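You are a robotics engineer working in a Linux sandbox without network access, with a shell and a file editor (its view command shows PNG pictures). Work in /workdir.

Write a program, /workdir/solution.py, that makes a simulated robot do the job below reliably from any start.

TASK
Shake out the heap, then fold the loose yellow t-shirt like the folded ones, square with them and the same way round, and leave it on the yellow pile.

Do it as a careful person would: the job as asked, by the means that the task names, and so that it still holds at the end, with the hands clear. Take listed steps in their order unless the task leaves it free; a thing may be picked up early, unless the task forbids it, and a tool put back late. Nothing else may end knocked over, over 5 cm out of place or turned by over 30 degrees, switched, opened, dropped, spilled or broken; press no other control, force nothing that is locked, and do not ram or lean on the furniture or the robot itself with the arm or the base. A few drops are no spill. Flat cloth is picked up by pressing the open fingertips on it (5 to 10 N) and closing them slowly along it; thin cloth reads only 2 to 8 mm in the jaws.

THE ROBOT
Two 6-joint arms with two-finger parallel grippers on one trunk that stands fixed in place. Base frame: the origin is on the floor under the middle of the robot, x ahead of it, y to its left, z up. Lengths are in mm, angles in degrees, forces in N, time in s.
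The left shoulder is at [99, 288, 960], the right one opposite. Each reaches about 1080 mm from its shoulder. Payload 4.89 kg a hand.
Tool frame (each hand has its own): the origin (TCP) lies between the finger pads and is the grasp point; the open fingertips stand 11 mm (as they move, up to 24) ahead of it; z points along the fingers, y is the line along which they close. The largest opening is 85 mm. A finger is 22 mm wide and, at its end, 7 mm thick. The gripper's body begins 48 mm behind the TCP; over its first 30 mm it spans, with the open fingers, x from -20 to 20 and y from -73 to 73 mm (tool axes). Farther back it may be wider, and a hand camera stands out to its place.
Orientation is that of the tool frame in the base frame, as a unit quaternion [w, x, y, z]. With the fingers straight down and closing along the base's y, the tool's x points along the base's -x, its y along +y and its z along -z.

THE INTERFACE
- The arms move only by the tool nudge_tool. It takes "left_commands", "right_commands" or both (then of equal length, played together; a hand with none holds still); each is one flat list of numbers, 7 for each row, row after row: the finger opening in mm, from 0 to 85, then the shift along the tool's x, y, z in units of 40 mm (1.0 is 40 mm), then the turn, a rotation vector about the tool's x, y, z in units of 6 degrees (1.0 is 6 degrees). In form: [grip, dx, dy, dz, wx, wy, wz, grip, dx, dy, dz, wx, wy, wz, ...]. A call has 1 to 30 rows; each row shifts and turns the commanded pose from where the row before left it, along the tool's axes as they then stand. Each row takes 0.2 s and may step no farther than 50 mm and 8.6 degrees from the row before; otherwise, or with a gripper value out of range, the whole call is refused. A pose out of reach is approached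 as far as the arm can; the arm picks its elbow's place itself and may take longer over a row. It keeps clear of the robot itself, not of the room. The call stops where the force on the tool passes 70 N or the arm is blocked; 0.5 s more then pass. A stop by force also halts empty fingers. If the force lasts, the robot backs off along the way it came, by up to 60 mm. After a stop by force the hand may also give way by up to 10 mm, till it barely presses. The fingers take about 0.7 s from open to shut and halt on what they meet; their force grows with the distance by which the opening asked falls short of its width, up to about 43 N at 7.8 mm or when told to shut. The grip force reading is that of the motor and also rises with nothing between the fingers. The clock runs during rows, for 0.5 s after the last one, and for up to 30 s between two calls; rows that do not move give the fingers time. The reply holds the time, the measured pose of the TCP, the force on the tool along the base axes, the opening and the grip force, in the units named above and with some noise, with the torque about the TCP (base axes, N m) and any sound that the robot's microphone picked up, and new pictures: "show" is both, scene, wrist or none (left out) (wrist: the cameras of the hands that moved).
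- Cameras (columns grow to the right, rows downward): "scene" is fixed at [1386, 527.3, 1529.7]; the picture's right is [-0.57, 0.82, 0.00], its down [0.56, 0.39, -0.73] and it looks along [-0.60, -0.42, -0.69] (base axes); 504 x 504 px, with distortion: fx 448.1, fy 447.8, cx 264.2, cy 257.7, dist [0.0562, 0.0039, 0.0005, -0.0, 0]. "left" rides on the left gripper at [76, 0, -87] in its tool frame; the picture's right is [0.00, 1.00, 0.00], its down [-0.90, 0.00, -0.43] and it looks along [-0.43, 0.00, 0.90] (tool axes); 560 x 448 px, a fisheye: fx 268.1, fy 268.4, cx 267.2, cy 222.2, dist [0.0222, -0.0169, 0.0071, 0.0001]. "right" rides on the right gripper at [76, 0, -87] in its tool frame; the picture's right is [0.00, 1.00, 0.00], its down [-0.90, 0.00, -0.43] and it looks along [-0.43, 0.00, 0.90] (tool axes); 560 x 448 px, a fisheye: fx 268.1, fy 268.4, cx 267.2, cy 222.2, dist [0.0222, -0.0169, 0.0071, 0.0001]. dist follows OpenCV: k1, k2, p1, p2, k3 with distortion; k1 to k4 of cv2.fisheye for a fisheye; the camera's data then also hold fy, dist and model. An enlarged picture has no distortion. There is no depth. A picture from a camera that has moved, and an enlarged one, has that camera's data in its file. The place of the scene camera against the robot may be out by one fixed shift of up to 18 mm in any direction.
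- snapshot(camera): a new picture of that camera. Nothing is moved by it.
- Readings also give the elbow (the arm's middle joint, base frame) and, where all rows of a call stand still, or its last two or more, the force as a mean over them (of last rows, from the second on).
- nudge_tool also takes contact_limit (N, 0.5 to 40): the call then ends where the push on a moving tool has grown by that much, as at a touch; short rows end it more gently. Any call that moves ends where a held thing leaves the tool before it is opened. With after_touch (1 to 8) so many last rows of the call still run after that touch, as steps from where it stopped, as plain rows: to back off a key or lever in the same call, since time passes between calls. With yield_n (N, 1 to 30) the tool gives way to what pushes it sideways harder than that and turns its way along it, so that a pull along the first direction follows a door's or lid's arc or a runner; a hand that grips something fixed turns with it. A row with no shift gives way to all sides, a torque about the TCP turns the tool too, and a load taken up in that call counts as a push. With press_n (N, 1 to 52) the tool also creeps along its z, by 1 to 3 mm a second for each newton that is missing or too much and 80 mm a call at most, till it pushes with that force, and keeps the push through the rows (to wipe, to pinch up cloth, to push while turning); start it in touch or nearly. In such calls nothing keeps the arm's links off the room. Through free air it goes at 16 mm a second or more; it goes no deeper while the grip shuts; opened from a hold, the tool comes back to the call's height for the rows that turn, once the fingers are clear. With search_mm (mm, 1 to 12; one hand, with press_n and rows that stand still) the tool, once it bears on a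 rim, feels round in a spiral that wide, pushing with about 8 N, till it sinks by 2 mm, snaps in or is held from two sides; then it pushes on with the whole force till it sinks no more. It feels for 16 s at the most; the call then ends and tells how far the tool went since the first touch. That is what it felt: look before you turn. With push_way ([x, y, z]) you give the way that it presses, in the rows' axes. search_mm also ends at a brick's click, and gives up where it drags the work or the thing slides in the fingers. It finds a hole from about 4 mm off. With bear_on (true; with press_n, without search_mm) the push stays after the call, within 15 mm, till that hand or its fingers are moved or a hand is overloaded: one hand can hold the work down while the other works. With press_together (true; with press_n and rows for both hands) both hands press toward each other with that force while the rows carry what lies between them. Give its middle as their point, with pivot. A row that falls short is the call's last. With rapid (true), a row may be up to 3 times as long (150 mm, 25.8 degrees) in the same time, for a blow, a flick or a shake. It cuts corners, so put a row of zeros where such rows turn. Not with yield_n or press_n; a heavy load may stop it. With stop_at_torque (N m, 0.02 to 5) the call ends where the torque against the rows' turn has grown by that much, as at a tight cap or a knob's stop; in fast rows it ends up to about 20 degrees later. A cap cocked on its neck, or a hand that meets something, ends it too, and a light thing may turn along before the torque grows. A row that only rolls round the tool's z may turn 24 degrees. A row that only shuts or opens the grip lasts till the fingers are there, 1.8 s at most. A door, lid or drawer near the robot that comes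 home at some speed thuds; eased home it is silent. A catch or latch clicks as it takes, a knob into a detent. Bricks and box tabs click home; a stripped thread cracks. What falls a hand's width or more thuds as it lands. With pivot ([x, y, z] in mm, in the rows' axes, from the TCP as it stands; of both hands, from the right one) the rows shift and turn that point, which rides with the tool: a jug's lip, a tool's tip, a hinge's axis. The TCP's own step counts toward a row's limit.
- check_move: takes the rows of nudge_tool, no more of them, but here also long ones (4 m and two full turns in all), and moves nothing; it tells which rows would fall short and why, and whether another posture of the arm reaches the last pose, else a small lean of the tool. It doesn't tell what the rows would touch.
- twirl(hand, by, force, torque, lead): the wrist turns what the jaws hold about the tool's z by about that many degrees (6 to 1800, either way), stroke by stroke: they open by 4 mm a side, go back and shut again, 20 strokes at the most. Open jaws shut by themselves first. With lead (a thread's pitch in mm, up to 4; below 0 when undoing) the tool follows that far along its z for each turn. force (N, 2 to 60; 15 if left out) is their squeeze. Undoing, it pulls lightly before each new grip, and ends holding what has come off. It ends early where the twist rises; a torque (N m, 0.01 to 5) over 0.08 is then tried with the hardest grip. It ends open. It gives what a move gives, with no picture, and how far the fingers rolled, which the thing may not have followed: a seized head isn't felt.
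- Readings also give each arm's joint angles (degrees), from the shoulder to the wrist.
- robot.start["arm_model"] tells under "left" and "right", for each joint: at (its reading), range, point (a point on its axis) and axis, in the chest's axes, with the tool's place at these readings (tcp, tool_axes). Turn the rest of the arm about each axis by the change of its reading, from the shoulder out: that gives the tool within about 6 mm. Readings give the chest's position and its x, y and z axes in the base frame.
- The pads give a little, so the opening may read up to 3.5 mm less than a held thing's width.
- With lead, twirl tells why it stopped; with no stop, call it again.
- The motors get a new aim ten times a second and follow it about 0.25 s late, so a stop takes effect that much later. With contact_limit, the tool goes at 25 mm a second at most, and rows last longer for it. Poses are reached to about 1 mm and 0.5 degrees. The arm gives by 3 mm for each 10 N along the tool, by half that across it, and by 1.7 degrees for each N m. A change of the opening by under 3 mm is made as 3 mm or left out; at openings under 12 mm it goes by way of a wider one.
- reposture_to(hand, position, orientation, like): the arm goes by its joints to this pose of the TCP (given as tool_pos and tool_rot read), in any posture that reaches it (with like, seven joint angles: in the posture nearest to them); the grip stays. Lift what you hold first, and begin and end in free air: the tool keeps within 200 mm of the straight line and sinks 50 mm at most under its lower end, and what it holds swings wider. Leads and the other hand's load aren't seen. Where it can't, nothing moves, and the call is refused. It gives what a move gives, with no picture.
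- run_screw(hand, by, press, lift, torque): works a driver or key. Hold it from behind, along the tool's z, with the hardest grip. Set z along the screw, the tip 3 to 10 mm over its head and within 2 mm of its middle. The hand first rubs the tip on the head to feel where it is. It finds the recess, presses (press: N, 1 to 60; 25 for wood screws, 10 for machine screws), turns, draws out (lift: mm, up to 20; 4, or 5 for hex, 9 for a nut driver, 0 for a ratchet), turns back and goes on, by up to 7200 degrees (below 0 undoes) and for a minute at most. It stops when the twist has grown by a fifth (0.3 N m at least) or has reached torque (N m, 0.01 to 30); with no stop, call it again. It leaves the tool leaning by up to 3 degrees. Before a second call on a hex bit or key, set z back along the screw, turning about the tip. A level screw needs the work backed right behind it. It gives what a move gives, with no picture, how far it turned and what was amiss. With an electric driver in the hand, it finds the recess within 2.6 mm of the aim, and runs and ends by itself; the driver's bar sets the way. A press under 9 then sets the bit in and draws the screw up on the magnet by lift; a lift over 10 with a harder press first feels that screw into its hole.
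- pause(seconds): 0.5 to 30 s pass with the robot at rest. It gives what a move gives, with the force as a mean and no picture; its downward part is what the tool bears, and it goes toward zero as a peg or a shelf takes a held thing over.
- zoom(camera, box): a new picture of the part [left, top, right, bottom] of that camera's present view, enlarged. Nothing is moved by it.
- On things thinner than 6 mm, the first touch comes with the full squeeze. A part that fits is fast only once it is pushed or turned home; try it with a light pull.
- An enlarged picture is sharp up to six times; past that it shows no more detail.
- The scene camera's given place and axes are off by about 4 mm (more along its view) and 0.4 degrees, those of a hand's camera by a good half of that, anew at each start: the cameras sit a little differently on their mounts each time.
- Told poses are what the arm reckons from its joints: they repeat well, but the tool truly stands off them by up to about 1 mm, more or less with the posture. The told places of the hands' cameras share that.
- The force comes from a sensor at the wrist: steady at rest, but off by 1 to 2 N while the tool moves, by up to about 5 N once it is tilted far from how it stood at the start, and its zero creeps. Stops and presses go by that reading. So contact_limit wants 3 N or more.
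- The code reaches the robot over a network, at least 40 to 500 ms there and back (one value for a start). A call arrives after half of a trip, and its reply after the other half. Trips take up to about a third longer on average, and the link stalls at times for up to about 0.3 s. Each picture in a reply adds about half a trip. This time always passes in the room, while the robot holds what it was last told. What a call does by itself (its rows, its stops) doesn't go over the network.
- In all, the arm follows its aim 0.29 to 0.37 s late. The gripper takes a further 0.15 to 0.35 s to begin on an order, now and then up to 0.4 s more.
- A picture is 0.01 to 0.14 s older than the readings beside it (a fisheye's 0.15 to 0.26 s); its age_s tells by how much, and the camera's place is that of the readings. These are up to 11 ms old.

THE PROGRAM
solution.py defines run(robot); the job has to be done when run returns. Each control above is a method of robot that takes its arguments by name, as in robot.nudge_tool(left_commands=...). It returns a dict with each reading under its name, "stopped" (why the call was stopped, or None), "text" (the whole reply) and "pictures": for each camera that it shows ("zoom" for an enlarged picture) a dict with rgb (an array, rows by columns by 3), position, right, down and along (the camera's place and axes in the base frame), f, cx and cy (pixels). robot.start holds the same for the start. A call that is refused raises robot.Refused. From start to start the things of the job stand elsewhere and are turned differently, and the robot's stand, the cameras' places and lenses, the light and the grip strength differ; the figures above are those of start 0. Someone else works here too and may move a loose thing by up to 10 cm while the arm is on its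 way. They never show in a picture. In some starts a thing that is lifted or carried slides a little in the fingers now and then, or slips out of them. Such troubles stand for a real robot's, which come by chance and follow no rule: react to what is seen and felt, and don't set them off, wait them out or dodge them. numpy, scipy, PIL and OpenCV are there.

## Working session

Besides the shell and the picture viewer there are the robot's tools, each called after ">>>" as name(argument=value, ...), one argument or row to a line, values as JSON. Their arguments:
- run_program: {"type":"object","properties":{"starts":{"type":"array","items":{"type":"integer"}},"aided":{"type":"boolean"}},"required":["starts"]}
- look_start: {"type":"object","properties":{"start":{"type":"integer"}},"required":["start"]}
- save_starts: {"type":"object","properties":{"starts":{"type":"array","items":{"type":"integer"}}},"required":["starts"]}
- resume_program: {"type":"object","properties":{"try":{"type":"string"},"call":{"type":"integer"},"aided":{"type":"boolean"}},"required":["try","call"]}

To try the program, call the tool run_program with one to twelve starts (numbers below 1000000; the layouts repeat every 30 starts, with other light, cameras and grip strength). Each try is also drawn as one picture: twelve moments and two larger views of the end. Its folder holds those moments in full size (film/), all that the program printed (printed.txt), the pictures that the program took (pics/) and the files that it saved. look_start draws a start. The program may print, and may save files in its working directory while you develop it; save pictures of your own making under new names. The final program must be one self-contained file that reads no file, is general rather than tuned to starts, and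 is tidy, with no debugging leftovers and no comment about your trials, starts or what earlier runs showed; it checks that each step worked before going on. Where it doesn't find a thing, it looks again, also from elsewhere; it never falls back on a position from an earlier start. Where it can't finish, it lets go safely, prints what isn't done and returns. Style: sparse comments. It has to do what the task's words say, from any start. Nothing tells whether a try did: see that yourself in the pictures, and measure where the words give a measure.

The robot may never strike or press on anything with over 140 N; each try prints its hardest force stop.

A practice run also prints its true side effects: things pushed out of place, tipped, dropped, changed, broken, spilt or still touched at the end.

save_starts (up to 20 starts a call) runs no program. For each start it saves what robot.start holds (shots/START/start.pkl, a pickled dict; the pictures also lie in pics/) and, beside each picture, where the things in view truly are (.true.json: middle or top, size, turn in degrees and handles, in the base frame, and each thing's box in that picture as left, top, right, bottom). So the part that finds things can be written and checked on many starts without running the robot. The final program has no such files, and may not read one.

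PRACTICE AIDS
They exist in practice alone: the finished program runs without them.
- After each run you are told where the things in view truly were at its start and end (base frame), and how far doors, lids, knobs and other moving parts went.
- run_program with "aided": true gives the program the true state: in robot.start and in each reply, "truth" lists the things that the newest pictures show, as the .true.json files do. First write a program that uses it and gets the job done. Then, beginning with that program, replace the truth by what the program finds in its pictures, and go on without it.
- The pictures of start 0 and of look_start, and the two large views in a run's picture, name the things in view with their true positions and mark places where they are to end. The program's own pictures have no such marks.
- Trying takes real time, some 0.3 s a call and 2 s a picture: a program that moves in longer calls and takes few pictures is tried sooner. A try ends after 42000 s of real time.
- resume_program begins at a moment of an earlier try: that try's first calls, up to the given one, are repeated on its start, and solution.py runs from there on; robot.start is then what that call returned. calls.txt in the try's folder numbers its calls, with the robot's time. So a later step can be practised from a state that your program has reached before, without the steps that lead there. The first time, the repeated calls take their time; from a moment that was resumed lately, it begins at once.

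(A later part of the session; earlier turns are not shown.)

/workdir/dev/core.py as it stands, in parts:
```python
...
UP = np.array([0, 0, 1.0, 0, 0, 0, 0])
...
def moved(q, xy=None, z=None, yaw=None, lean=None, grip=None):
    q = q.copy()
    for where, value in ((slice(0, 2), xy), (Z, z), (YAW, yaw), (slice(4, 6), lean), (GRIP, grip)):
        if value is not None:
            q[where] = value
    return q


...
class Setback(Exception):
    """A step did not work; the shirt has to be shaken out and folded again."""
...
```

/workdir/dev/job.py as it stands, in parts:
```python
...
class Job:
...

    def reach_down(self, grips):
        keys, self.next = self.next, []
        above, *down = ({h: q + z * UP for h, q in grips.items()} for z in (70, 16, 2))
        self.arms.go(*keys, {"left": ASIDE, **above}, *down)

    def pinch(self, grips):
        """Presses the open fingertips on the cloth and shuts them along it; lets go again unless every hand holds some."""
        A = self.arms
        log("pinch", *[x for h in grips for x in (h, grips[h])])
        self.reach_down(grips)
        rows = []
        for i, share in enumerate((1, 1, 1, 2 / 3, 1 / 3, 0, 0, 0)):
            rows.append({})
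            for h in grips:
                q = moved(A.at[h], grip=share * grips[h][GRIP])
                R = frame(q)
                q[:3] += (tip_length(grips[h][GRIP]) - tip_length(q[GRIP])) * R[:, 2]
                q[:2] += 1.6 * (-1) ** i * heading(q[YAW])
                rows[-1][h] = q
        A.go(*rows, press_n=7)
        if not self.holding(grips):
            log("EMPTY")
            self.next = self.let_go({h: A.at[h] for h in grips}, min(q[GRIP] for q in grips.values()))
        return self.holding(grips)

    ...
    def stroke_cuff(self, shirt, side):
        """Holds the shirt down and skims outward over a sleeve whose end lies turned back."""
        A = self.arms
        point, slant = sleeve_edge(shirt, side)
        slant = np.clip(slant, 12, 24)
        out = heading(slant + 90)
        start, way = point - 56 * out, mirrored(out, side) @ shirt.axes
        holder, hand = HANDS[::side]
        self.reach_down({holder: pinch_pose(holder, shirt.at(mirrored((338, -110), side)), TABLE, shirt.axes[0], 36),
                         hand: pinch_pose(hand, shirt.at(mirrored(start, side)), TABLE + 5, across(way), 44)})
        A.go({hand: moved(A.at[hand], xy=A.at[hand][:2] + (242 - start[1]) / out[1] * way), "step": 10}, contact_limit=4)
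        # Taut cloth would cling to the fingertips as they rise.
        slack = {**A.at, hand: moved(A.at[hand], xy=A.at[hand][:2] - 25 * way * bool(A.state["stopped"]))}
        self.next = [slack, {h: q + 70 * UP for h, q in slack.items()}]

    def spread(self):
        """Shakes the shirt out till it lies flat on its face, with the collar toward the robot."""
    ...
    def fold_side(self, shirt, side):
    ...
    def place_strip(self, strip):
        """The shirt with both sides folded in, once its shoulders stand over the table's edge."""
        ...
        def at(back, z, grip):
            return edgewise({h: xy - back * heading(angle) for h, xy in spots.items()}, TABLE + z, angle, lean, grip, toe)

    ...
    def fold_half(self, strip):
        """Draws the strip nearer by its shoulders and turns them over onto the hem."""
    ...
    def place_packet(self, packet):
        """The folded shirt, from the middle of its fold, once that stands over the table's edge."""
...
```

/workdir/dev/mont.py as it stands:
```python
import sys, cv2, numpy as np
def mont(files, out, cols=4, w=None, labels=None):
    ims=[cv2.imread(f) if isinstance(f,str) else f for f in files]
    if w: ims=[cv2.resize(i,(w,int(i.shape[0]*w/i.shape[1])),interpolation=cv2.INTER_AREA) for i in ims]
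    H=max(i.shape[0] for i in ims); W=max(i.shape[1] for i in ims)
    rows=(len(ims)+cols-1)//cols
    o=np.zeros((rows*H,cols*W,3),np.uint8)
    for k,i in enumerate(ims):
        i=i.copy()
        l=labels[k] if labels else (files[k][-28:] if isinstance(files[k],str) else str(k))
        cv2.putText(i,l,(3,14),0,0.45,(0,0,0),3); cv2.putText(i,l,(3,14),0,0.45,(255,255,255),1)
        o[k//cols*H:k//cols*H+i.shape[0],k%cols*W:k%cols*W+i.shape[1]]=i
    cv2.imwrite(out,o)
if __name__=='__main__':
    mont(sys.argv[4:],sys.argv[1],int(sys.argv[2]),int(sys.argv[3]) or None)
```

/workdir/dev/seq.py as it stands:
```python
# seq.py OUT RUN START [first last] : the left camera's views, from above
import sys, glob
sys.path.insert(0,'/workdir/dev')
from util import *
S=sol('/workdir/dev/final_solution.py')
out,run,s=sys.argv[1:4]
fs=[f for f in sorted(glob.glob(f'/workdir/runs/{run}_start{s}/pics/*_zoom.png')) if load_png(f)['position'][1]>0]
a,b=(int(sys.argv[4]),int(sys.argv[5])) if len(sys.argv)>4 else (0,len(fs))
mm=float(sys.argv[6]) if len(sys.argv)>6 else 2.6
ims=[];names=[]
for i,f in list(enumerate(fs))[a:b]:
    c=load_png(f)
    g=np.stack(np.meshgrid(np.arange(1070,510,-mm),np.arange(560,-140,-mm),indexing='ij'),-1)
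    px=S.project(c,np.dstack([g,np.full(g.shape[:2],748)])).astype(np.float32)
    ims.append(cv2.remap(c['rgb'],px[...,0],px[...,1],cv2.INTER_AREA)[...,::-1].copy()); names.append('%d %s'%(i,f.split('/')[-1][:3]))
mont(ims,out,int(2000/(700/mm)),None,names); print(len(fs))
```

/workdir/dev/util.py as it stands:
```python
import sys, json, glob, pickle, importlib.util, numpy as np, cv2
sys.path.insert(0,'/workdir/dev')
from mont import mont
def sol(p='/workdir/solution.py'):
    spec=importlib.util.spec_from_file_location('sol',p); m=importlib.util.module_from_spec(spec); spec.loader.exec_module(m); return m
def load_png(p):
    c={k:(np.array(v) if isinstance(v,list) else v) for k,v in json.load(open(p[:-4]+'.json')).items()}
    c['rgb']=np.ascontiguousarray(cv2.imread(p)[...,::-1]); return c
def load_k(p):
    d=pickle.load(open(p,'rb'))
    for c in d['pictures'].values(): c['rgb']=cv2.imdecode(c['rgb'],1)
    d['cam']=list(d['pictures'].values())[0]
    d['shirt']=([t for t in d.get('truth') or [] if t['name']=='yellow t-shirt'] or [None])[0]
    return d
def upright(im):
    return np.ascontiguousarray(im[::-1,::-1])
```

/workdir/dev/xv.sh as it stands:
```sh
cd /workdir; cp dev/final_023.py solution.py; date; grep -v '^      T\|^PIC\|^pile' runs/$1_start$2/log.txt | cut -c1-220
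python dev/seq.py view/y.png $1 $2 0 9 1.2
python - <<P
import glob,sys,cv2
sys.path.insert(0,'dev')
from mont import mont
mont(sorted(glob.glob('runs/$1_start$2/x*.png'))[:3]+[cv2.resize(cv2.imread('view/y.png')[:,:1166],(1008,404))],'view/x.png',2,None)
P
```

```bash
sh /workdir/dev/xv.sh 025 77
```

```text
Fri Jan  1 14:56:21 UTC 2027
  call n=1/1  t=128.8 (+128.8, real 2) l [766, 200, 1170] e1 F[0, 0, 0] g84.8 r [816, -250, 1080] e1 F[0, 0, 0] g85.2 
collar [581.7, 186.9] 0.74
shirt [1004.7, 156.8] 175.93 fit [999.5, 157.9] 177.98 693.07 hem 4.04 [[164, 160], [164, 158], [165, 154], [229, 182], [182, 213]]
  call n=14/14  t=133.5 (+4.7, real 18) l [673, 318, 768] e1 F[0, 0, 0] g44.9 r [661, 72, 766] e2 F[0, -1, 2] g36.7 
  call n=5/12 {'contact_limit': 4} t=138.5 (+5.0, real 100) l [698, 372, 769] e4 F[0, -3, -1] g44.9 r [661, 73, 766] e3 F[1, 2, 1] g36.4 stopped in row 8 (left hand): the force on the tool changed by as much as was asked
  call n=3/3  t=141.2 (+2.7, real 60) l [687, 350, 838] e1 F[0, 0, -1] g44.9 r [661, 72, 836] e2 F[0, 0, -1] g36.4 
  call n=11/11  t=145.6 (+4.4, real 16) l [763, 196, 1168] e4 F[0, 0, -1] g84.8 r [832, -290, 1081] e1 F[0, 0, 0] g85.2 
collar [583.6, 195.2] 0.79
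shirt [1005.8, 157.0] 174.83 fit [999.1, 158.8] 177.24 799.18 hem 5.55 [[163, 161], [163, 157], [166, 155], [234, 222], [187, 208]]
2
```

View /workdir/view/x.png

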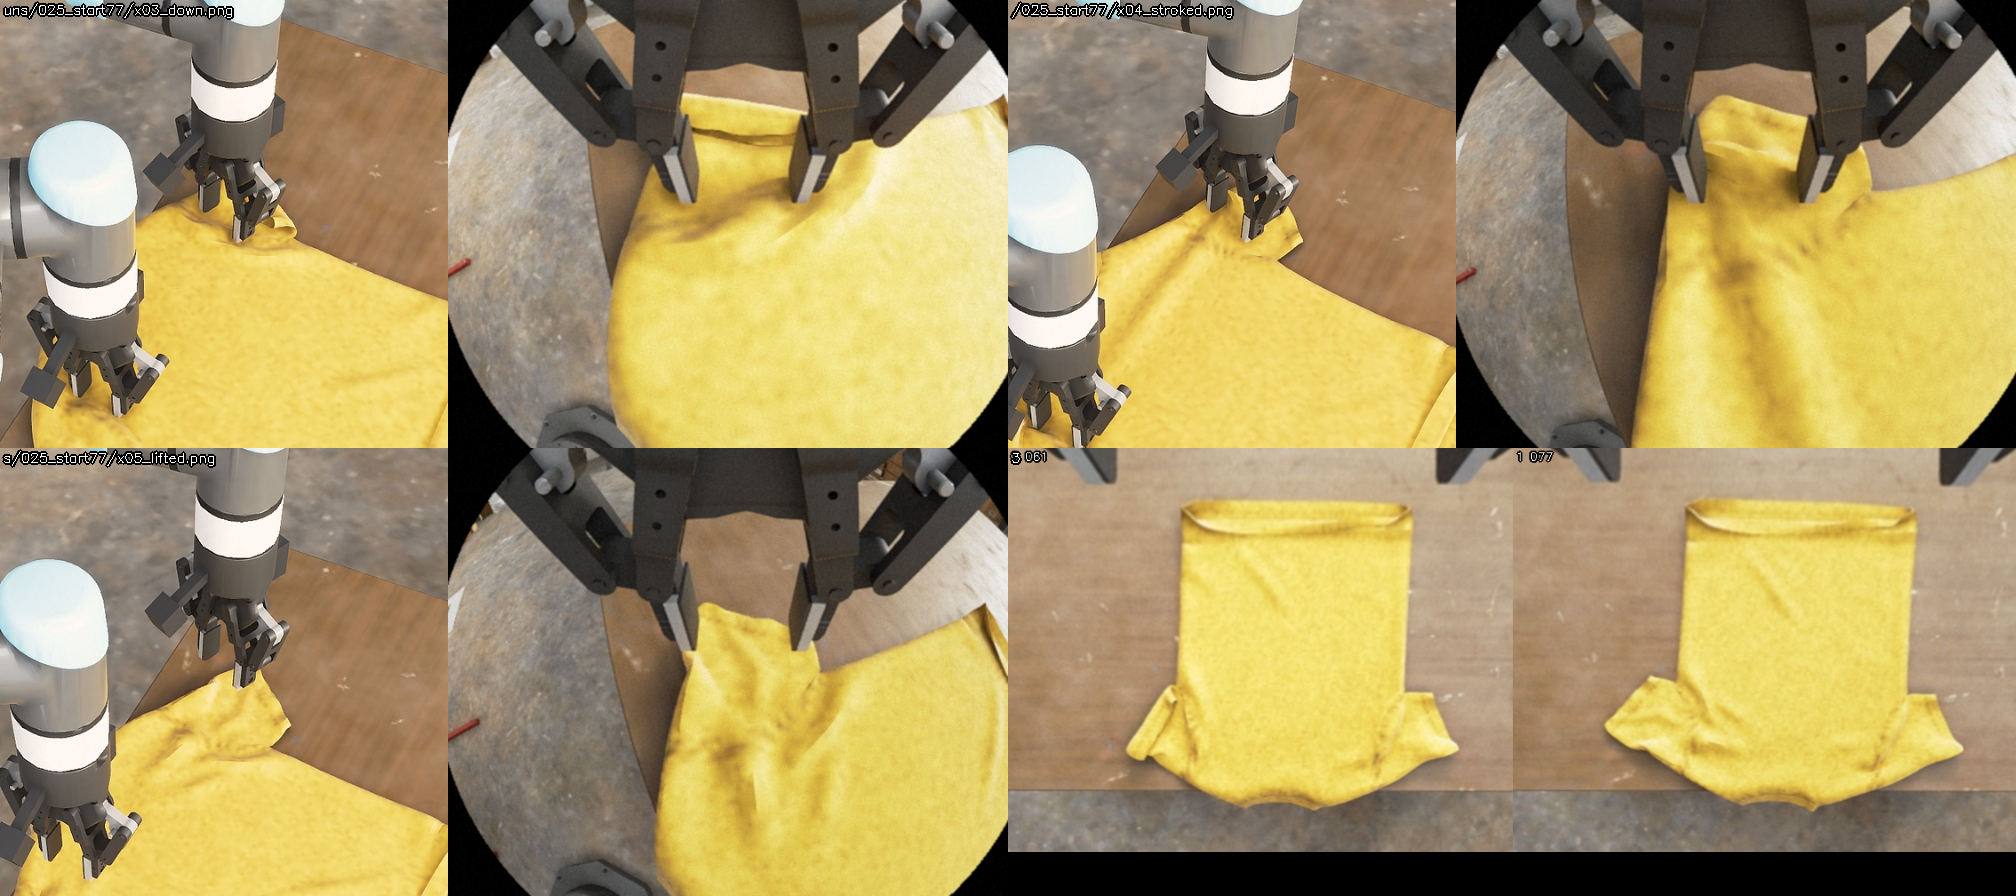

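```bash
cd /workdir; python - <<'EOF'
s=open('/workdir/dev/job.py').read()
s=s.replace('''        slack = {**A.at, hand: moved(A.at[hand], xy=A.at[hand][:2] - 25 * way * bool(A.state["stopped"]))}
''','''        slack = {**A.at, hand: moved(A.at[hand] + 6 * UP, xy=A.at[hand][:2] - 14 * way * bool(A.state["stopped"]))}
''')
s=s.replace('''        A = self.arms
        if any(q is None for q in grips.values()):
            raise Setback("the shirt is out of reach")
        self.reach_down(grips)
''','''        A = self.arms
        self.reach_down(grips)
''')
s=s.replace('''    def reach_down(self, grips):
''','''    def reach_down(self, grips):
        if any(q is None for q in grips.values()):
            raise Setback("the shirt is out of reach")
''')
open('/workdir/dev/job.py','w').write(s)
EOF
diff dev/job_023.py dev/job.py; cat dev/core.py dev/see.py dev/job.py dev/tail.py dev/x2.py > solution.py; python -c "import solution"
```

```text
138a139,140
>         if any(q is None for q in grips.values()):
>             raise Setback("the shirt is out of reach")
193,194d194
<         if any(q is None for q in grips.values()):
<             raise Setback("the shirt is out of reach")
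313c313,314
<         """Holds the shirt down and strokes outward over a sleeve whose end lies turned back."""
---
>         """Holds the shirt down and skims outward over a sleeve whose end lies turned back."""
>         A = self.arms
317,322c318,325
<         start = point - 56 * out
<         holder, stroker = HANDS[::side]
<         grips = {holder: pinch_pose(holder, shirt.at(mirrored((338, -110), side)), TABLE, shirt.axes[0], 36),
<                  stroker: pinch_pose(stroker, shirt.at(mirrored(start, side)), TABLE, heading(shirt.angle + side * slant), 44)}
<         log("stroke", side, point, slant, *grips.values())
<         self.drag(grips, {holder: 0, stroker: mirrored((242 - start[1]) / out[1] * out, side) @ shirt.axes})
---
>         start, way = point - 56 * out, mirrored(out, side) @ shirt.axes
>         holder, hand = HANDS[::side]
>         self.reach_down({holder: pinch_pose(holder, shirt.at(mirrored((338, -110), side)), TABLE, shirt.axes[0], 36),
>                          hand: pinch_pose(hand, shirt.at(mirrored(start, side)), TABLE + 5, across(way), 44)})
>         A.go({hand: moved(A.at[hand], xy=A.at[hand][:2] + (242 - start[1]) / out[1] * way), "step": 10}, contact_limit=4)
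>         # Taut cloth would cling to the fingertips as they rise.
>         slack = {**A.at, hand: moved(A.at[hand] + 6 * UP, xy=A.at[hand][:2] - 14 * way * bool(A.state["stopped"]))}
>         self.next = [slack, {h: q + 70 * UP for h, q in slack.items()}]
```

>>> resume_program(
  try="023_start77",
  call=40,
  aided=true,
)

```text
start 77: the program ran to its end; ended at 148 s after 21 calls; force stops 0; side effects: none; picture: runs/026_start77/film.png
truly, at the start (base frame, mm): yellow pile top [840.0, -179.0, 808.0], turned -104.0 degrees; yellow t-shirt middle [796.0, 349.0, 772.0], its own corners (two of the hem, then the upper outer ends) [[711.0, 334.0, 742.0], [788.0, 353.0, 741.0], [844.0, 251.0, 741.0], [739.0, 423.0, 741.0]], the middle of its top edge [886.0, 322.0, 742.0], 20% lying open
truly, at the end (base frame, mm): yellow pile top [840.0, -179.0, 808.0], turned -104.0 degrees; yellow t-shirt middle [772.0, 177.0, 743.0], its own corners (two of the hem, then the upper outer ends) [[983.0, 321.0, 764.0], [982.0, 11.0, 756.0], [658.0, -51.0, 751.0], [677.0, 425.0, 750.0]], the middle of its top edge [580.0, 190.0, 732.0], 96% lying open; folded yellow t-shirt middle [807.0, -289.0, 777.0], turned -103.0 degrees; folded yellow t-shirt middle [816.0, -290.0, 756.0], turned -106.0 degrees; shirt board middle [813.0, -286.0, 743.0], turned -104.0 degrees
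steps {1: np.float64(46.285048178169234), -1: np.float64(19.482888140034902)} (array([308.08914282, 231.55709209]), 32) (array([322.94665466, 190.9146981 ]), 20)
steps {1: np.float64(48.49095761323346), -1: np.float64(45.72966966838942)} (array([307.37563698, 237.24244039]), 32) (array([318.32761032, 225.12534973]), 36)
```

>>> resume_program(
  try="021_start28",
  call=32,
  aided=true,
)

```text
start 28: the program ran to its end; ended at 109 s after 21 calls; force stops 0; side effects: none; picture: runs/027_start28/film.png
truly, at the start (base frame, mm): yellow pile top [743.0, -127.0, 808.0], turned -89.0 degrees; yellow t-shirt middle [796.0, 349.0, 772.0], its own corners (two of the hem, then the upper outer ends) [[711.0, 334.0, 742.0], [788.0, 353.0, 741.0], [844.0, 251.0, 741.0], [739.0, 423.0, 741.0]], the middle of its top edge [886.0, 322.0, 742.0], 20% lying open; folded yellow t-shirt middle [740.0, -241.0, 777.0], turned -87.0 degrees; folded yellow t-shirt middle [751.0, -236.0, 756.0], turned -90.0 degrees
truly, at the end (base frame, mm): yellow pile top [743.0, -127.0, 808.0], turned -89.0 degrees; yellow t-shirt middle [765.0, 157.0, 743.0], its own corners (two of the hem, then the upper outer ends) [[984.0, 317.0, 759.0], [972.0, 11.0, 761.0], [658.0, -83.0, 748.0], [661.0, 402.0, 747.0]], the middle of its top edge [574.0, 158.0, 725.0], 97% lying open; folded yellow t-shirt middle [740.0, -241.0, 777.0], turned -87.0 degrees; folded yellow t-shirt middle [751.0, -236.0, 756.0], turned -90.0 degrees; shirt board middle [745.0, -236.0, 743.0], turned -89.0 degrees
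steps {1: np.float64(15.30645658393263), -1: np.float64(46.5030637401735)} (array([313.70531681, 178.85034186]), 16) (array([299.75133148, 236.29853579]), 36)
steps {1: np.float64(53.71119963917718), -1: np.float64(46.30774120194903)} (array([298.49431638, 239.03298624]), 36) (array([296.85965095, 236.40834149]), 36)
```

```bash
cd /workdir; sh dev/xv.sh 026 77; cp view/x.png view/x1.png; sh dev/xv.sh 027 28; python dev/mont.py view/x.png 1 1600 view/x1.png view/x.png
```

```text
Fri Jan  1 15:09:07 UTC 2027
  call n=1/1  t=128.8 (+128.8, real 1) l [766, 200, 1170] e1 F[0, 0, 0] g84.8 r [816, -250, 1080] e1 F[0, 0, 0] g85.2 
collar [581.7, 186.9] 0.74
shirt [1004.7, 156.8] 175.93 fit [999.5, 157.9] 177.98 693.07 hem 4.04 [[164, 160], [164, 158], [165, 154], [229, 182], [182, 213]]
  call n=14/14  t=133.8 (+5.0, real 8) l [673, 318, 769] e1 F[0, 0, 1] g44.9 r [661, 72, 766] e2 F[0, 0, 2] g36.7 
  call n=5/12 {'contact_limit': 4} t=138.5 (+4.7, real 35) l [696, 369, 768] e1 F[0, -2, -1] g44.9 r [661, 73, 766] e2 F[1, 2, 0] g36.7 stopped in row 8 (left hand): the force on the tool changed by as much as was asked;
  call n=3/3  t=141.2 (+2.7, real 19) l [690, 355, 844] e1 F[0, 0, -1] g44.9 r [661, 72, 836] e2 F[1, -1, -1] g36.4 
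  call n=11/11  t=145.6 (+4.4, real 6) l [764, 196, 1169] e5 F[0, 0, -1] g84.8 r [833, -290, 1081] e2 F[0, 0, -1] g85.2 
collar [583.3, 195.7] 0.77
shirt [1005.5, 156.5] 174.68 fit [998.9, 159.1] 177.48 794.7 hem 4.86 [[163, 162], [163, 158], [166, 154], [236, 218], [184, 206]]
2
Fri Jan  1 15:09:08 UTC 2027
  call n=2/2  t=91.7 (+91.7, real 439) l [765, 200, 1170] e1 F[0, 0, 0] g85.2 r [816, -250, 1080] e1 F[0, 0, 0] g84.8 
collar [579.2, 169.9] 0.54
shirt [993.2, 157.6] -179.51 fit [993.1, 159.6] 180.76 720.19 hem -2.71 [[161, 163], [161, 159], [156, 164], [177, 243], [194, 170]]
  call n=16/16  t=97.0 (+5.3, real 13) l [655, 264, 765] e1 F[0, 0, 4] g36.0 r [664, 30, 768] e1 F[0, 0, 1] g44.8 
  call n=13/13 {'contact_limit': 4} t=103.0 (+6.0, real 48) l [655, 264, 765] e1 F[-1, 0, 4] g36.0 r [699, -88, 768] e1 F[0, 0, 0] g44.8 
  call n=3/3  t=104.7 (+1.7, real 11) l [655, 264, 834] e1 F[1, 0, 0] g36.0 r [699, -87, 844] e1 F[0, 0, 0] g44.8 
  call n=13/13  t=108.4 (+3.7, real 4) l [765, 201, 1170] e1 F[0, 0, 0] g85.2 r [770, -241, 1079] e1 F[0, 0, 0] g84.8 
collar [577.4, 160.2] 0.6
shirt [989.4, 156.3] -179.71 fit [989.4, 157.2] 180.42 844.92 hem -6.54 [[160, 164], [160, 160], [159, 165], [247, 243], [194, 166]]
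2
```

View /workdir/view/x.png

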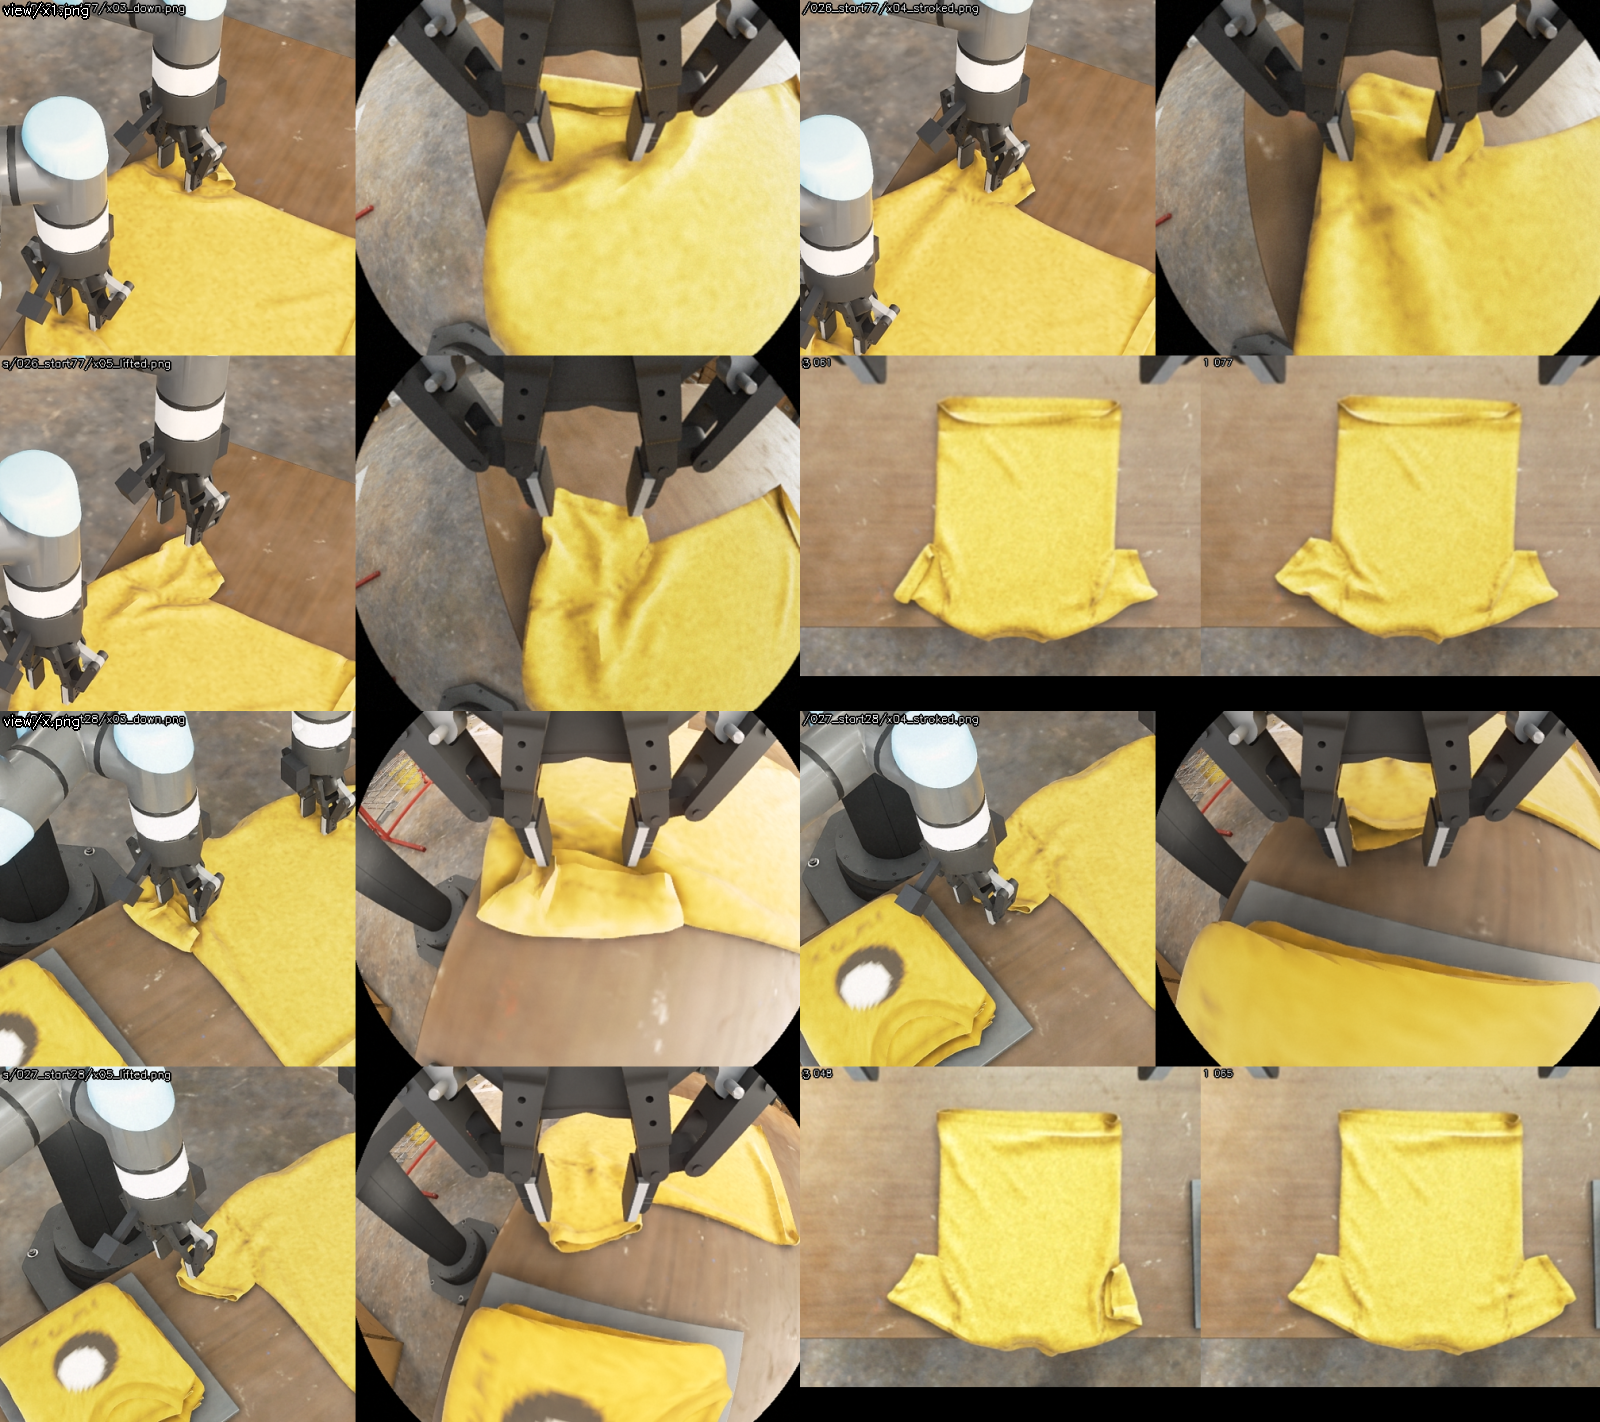

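```bash
cd /workdir; sed -n 24,68p runs/023_start36/calls.txt | sed 's/ s nudge_tool/ n/; s/ s zoom/ Z/' | tr '\n' ';'; echo; echo; sed -n 16,62p runs/023_start39/calls.txt | sed 's/ s nudge_tool/ n/; s/ s zoom/ Z/' | tr '\n' ';'
cat > dev/x3.py <<'EOF'


def run(robot):
    job = Job(robot)
    job.margin = 5
    try:
        shirt = job.spread()
        for side in (1, -1):
            shirt = job.fold_side(shirt, side)
        job.place_packet(job.fold_half(job.place_strip(shirt)))
        print("packet ok")
    except Setback as e:
        print("Setback", e)
EOF
cat dev/core.py dev/see.py dev/job.py dev/tail.py dev/x3.py > solution.py; python -c "import solution"
```

```text
24 65.7 Z;25 66.0 Z;26 70.0 n;27 72.2 n;28 75.0 n;29 77.0 n;30 79.6 n;31 87.7 n;32 89.9 n;33 90.0 Z;34 90.2 Z;35 93.7 n;36 95.6 n;37 98.5 n;38 98.6 Z;39 98.8 Z;40 101.1 n;41 101.2 Z;42 101.4 Z;43 105.1 n;44 108.6 n;45 115.9 n;46 116.0 Z;47 116.2 Z;48 120.9 n;49 123.8 n;50 131.1 n;51 131.2 Z;52 131.5 Z;53 134.6 n;54 136.5 n;55 139.2 n;56 139.3 Z;57 139.6 Z;58 145.0 n;59 147.5 n;60 151.7 n;61 156.5 n;62 156.6 Z;63 156.9 Z;64 160.1 n;65 161.8 n;66 164.6 n;67 164.7 Z;68 165.0 Z;

16 48.9 n;17 49.0 Z;18 49.4 Z;19 53.4 n;20 55.7 n;21 58.6 n;22 60.4 n;23 63.1 n;24 71.4 n;25 72.9 n;26 73.0 Z;27 73.4 Z;28 75.7 n;29 75.9 Z;30 76.2 Z;31 80.2 n;32 83.3 n;33 90.8 n;34 91.0 Z;35 91.4 Z;36 96.0 n;37 99.0 n;38 106.9 n;39 107.0 Z;40 107.4 Z;41 110.6 n;42 112.6 n;43 116.2 n;44 116.4 Z;45 116.7 Z;46 123.8 n;47 127.1 n;48 131.6 n;49 137.1 n;50 137.2 Z;51 137.6 Z;52 139.8 n;53 141.9 n;54 142.1 Z;55 142.4 Z;56 145.7 n;57 149.1 n;58 155.9 n;59 159.8 n;60 160.0 Z;61 160.3 Z;62 164.7 n;
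```

>>> resume_program(
  try="023_start39",
  call=25,
  aided=true,
)

```text
start 39: the program ran to its end; ended at 134 s after 27 calls; force stops 0; side effects: none; picture: runs/028_start39/film.png
truly, at the start (base frame, mm): yellow pile top [814.0, -112.0, 808.0], turned -83.0 degrees; yellow t-shirt middle [792.0, 354.0, 772.0], its own corners (two of the hem, then the upper outer ends) [[802.0, 397.0, 741.0], [821.0, 348.0, 742.0], [804.0, 241.0, 741.0], [738.0, 392.0, 741.0]], the middle of its top edge [790.0, 319.0, 783.0], 20% lying open
truly, at the end (base frame, mm): yellow pile top [814.0, -112.0, 808.0], turned -83.0 degrees; yellow t-shirt middle [652.0, 137.0, 754.0], its own corners (two of the hem, then the upper outer ends) [[726.0, 166.0, 762.0], [739.0, 108.0, 744.0], [679.0, 88.0, 756.0], [658.0, 201.0, 755.0]], the middle of its top edge [766.0, 139.0, 755.0], 25% lying open; folded yellow t-shirt middle [823.0, -226.0, 777.0], turned -82.0 degrees; folded yellow t-shirt middle [834.0, -216.0, 756.0], turned -84.0 degrees; shirt board middle [827.0, -221.0, 743.0], turned -83.0 degrees
Setback the collar does not lie in the middle
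```

>>> resume_program(
  try="023_start36",
  call=32,
  aided=true,
)

```text
start 36: the program ran to its end; ended at 158 s after 32 calls; force stops 0; side effects: none; picture: runs/029_start36/film.png
truly, at the start (base frame, mm): yellow pile top [800.0, -196.0, 808.0], turned -75.0 degrees; yellow t-shirt middle [798.0, 326.0, 772.0], its own corners (two of the hem, then the upper outer ends) [[788.0, 283.0, 741.0], [769.0, 332.0, 742.0], [786.0, 439.0, 741.0], [852.0, 288.0, 741.0]], the middle of its top edge [800.0, 361.0, 783.0], 19% lying open
truly, at the end (base frame, mm): yellow pile top [800.0, -196.0, 808.0], turned -75.0 degrees; yellow t-shirt middle [655.0, 159.0, 753.0], its own corners (two of the hem, then the upper outer ends) [[723.0, 170.0, 744.0], [729.0, 133.0, 752.0], [695.0, 123.0, 754.0], [657.0, 242.0, 755.0]], the middle of its top edge [762.0, 169.0, 742.0], 24% lying open; folded yellow t-shirt middle [825.0, -308.0, 777.0], turned -74.0 degrees; folded yellow t-shirt middle [834.0, -297.0, 756.0], turned -76.0 degrees; shirt board middle [828.0, -302.0, 743.0], turned -75.0 degrees
packet ok
```

```bash
cd /workdir; cp dev/final_023.py solution.py; for r in 028_start39 029_start36; do grep -v '^      T\|^pile\|^  call\|^pinch' runs/$r/log.txt | cut -c1-200; echo; done; python dev/seq.py view/x1.png 028 39 0 9 1.75; python dev/seq.py view/x2.png 029 36 0 9 1.75; python dev/mont.py view/x.png 1 0 view/x1.png view/x2.png
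```

```text
PIC 1 pile t=None ([[974, 303, 756], [973, 7, 764], [687, -71, 741], [660, 367, 750]], [579.0, 137.0, 739.0], 0.9, 770.0)
PIC 2 spread t=None ([[974, 303, 756], [973, 7, 764], [687, -71, 741], [660, 367, 750]], [579.0, 137.0, 739.0], 0.9, 770.0)
fit [990.1, 146.1] 180.39 653.43 0.92 840.0 sleeves [232.0, 236.1] last None
print contrast 0.02
body [157.7, 160.4, 161.3, 160.8, 162.9, 161.1] shoulder 134.35
collar [585.9, 141.9] 0.64
shirt [1009.8, 148.9] -179.05 fit [989.9, 146.5] 180.63 654.92 hem 21.83 [[160, 158], [161, 159], [164, 160], [216, 220], [153, 151]]
underarm [45.0, 46.9]
PIC 3 side t=None ([[974, 303, 756], [973, 7, 764], [687, -71, 741], [660, 367, 750]], [579.0, 137.0, 739.0], 0.9, 770.0)
collar [585.4, 143.6] 0.65
shirt [1009.4, 149.1] -179.25 fit [989.4, 146.6] 180.95 647.88 hem 21.25 [[161, 157], [162, 158], [165, 159], [219, 219], [152, 150]]
try [302.1, 206.9] [309.1, 31.1] 20
try [302.1, 206.9] [309.1, 31.1] 28
plan 27.18 [691.9, 103.5, 778.9, 85.8, 23.1, 27.6, 0.0]
PIC 4 side t=None ([[980, 279, 757], [981, 103, 750], [703, 102, 754], [676, 371, 750]], [574.0, 145.0, 733.0], 0.7, 782.0)
collar [584.3, 136.3] 0.64
shirt [1008.0, 119.6] 177.75 fit [993.8, 124.6] -182.66 669.83 hem 15.1 [[81, 161], [82, 163], [80, 165], [78, 234], [79, 174]]
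try [316.9, 225.5] [318.9, 33.4] 20
plan 33.81 [685.6, 157.5, 779.6, 57.7, 12.8, 20.3, 0.0]
PIC 5 strip t=None ([[972, 193, 771], [988, 127, 750], [720, 99, 754], [691, 171, 759]], [583.0, 137.0, 739.0], 0.48, 782.0)
collar [590.9, 143.1] 0.51
strip [994.5, 151.3] 182.18 91.18 86.79 out 2.93 short 20.84 collar [403.7, -7.2] [[88, 90], [90, 93], [92, 88], [86, 89], [83, 85]]
CHECK the sides do not lie straight ok 
slide [994.5, 151.3] 182.18 [963.7, 150.1] 182.18
PIC 6 strip t=None ([[952, 182, 769], [966, 120, 750], [689, 99, 753], [655, 174, 758]], [566.0, 135.0, 715.0], 0.47, 782.0)
collar [579.6, 134.2] 0.63
strip [973.5, 144.7] 180.88 90.35 86.5 out 2.21 short -0.45 collar [394.1, 4.5] [[88, 88], [89, 91], [90, 88], [86, 88], [87, 87]]
CHECK the sides do not lie straight ok 
clamp 389.63 70.27
PIC 7 half t=None ([[726, 166, 762], [739, 108, 744], [679, 88, 756], [658, 201, 755]], [766.0, 139.0, 755.0], 0.25, 783.0)
print contrast 0.84
CHECK the front does not lie on top ok 
packet [565.1, 133.9] 1.96 length 205.76 width 181.05 185.32 out 2.07 print [-26.2, -4.2]
CHECK the collar does not lie in the middle FAILED 

PIC 1 pile t=None ([[979, 310, 754], [971, 15, 758], [671, -82, 748], [705, 353, 750]], [582.0, 151.0, 730.0], 0.89, 772.0)
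PIC 2 spread t=None ([[979, 310, 754], [971, 15, 758], [671, -82, 748], [705, 353, 750]], [582.0, 151.0, 730.0], 0.89, 772.0)
fit [993.4, 150.0] 178.68 688.39 0.92 364.0 sleeves [241.2, 210.8] last None
print contrast 0.01
body [155.6, 160.8, 161.0, 159.4, 162.3, 158.0] shoulder 141.64
collar [587.3, 150.0] 0.76
shirt [1011.3, 152.9] -179.61 fit [993.2, 149.9] 178.63 690.33 hem 21.19 [[157, 161], [158, 160], [160, 160], [221, 213], [180, 154]]
underarm [40.6, 40.4]
step smooth
smooth left [301.2, 193.8] 24 [-23.0, 31.0]
smooth right [313.7, 208.2] 32 [-10.2, -16.8]
PIC 3 spread t=None ([[952, 331, 754], [959, 36, 758], [658, -95, 745], [684, 377, 745]], [573.0, 152.0, 725.0], 0.91, 768.0)
fit [974.7, 173.0] 183.15 795.0 0.95 1416.0 sleeves [253.9, 235.8] last smooth
print contrast 0.01
body [157.7, 162.7, 162.8, 163.5, 165.6, 164.8] shoulder 131.14
collar [581.4, 159.7] 0.49
shirt [974.7, 174.8] -176.6 fit [974.8, 173.0] 183.15 795.47 hem 4.69 [[161, 160], [163, 162], [166, 164], [249, 235], [153, 115]]
underarm [48.4, 49.1]
PIC 4 side t=None ([[952, 331, 754], [959, 36, 758], [658, -95, 745], [684, 377, 745]], [573.0, 152.0, 725.0], 0.91, 768.0)
collar [581.4, 155.8] 0.49
shirt [974.6, 175.8] -176.49 fit [974.8, 173.2] 183.15 799.28 hem 4.71 [[162, 159], [164, 161], [166, 163], [249, 235], [153, 115]]
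try [309.4, 229.0] [316.4, 9.0] 20
plan 38.8 [652.4, 139.1, 779.3, 88.5, 18.0, 21.4, 0.0]
PIC 5 side t=None ([[967, 314, 754], [962, 111, 757], [642, 123, 751], [685, 376, 746]], [577.0, 150.0, 722.0], 0.67, 772.0)
collar [587.6, 165.8] 0.53
shirt [1011.4, 152.6] 178.21 fit [981.6, 155.1] -180.65 657.5 hem 32.06 [[86, 166], [88, 161], [89, 157], [92, 208], [97, 172]]
try [324.0, 204.9] [326.0, 31.1] 20
plan 40.52 [680.8, 184.6, 779.5, 58.2, 14.8, 23.8, 0.0]
PIC 6 strip t=None ([[969, 197, 783], [969, 134, 757], [643, 124, 750], [692, 203, 752]], [581.0, 155.0, 726.0], 0.45, 789.0)
collar [589.7, 164.4] 0.6
strip [989.1, 175.4] 183.11 84.73 81.37 out 3.02 short 15.69 collar [399.4, -10.7] [[86, 81], [82, 86], [83, 83], [83, 81], [82, 82]]
CHECK the sides do not lie straight ok 
slide [989.1, 175.4] 183.11 [963.5, 174.0] 183.11
PIC 7 strip t=None ([[952, 179, 770], [951, 133, 756], [617, 123, 751], [668, 203, 752]], [573.0, 152.0, 707.0], 0.43, 788.0)
collar [575.3, 134.5] 0.28
strip [968.7, 173.8] 183.14 82.88 80.89 out 2.67 short -4.77 collar False [[85, 80], [81, 84], [83, 82], [82, 81], [82, 84]]
CHECK the sides do not lie straight ok 
clamp 388.08 70
PIC 8 half t=None ([[723, 170, 744], [729, 133, 752], [695, 123, 754], [657, 242, 755]], [762.0, 169.0, 742.0], 0.24, 777.0)
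print contrast 0.83
CHECK the front does not lie on top ok 
packet [565.7, 157.4] 2.2 length 208.5 width 172.15 167.91 out 2.28 print [-14.8, -4.5]
CHECK the collar does not lie in the middle ok 
CHECK the folded shirt is not square ok 

6
7
```

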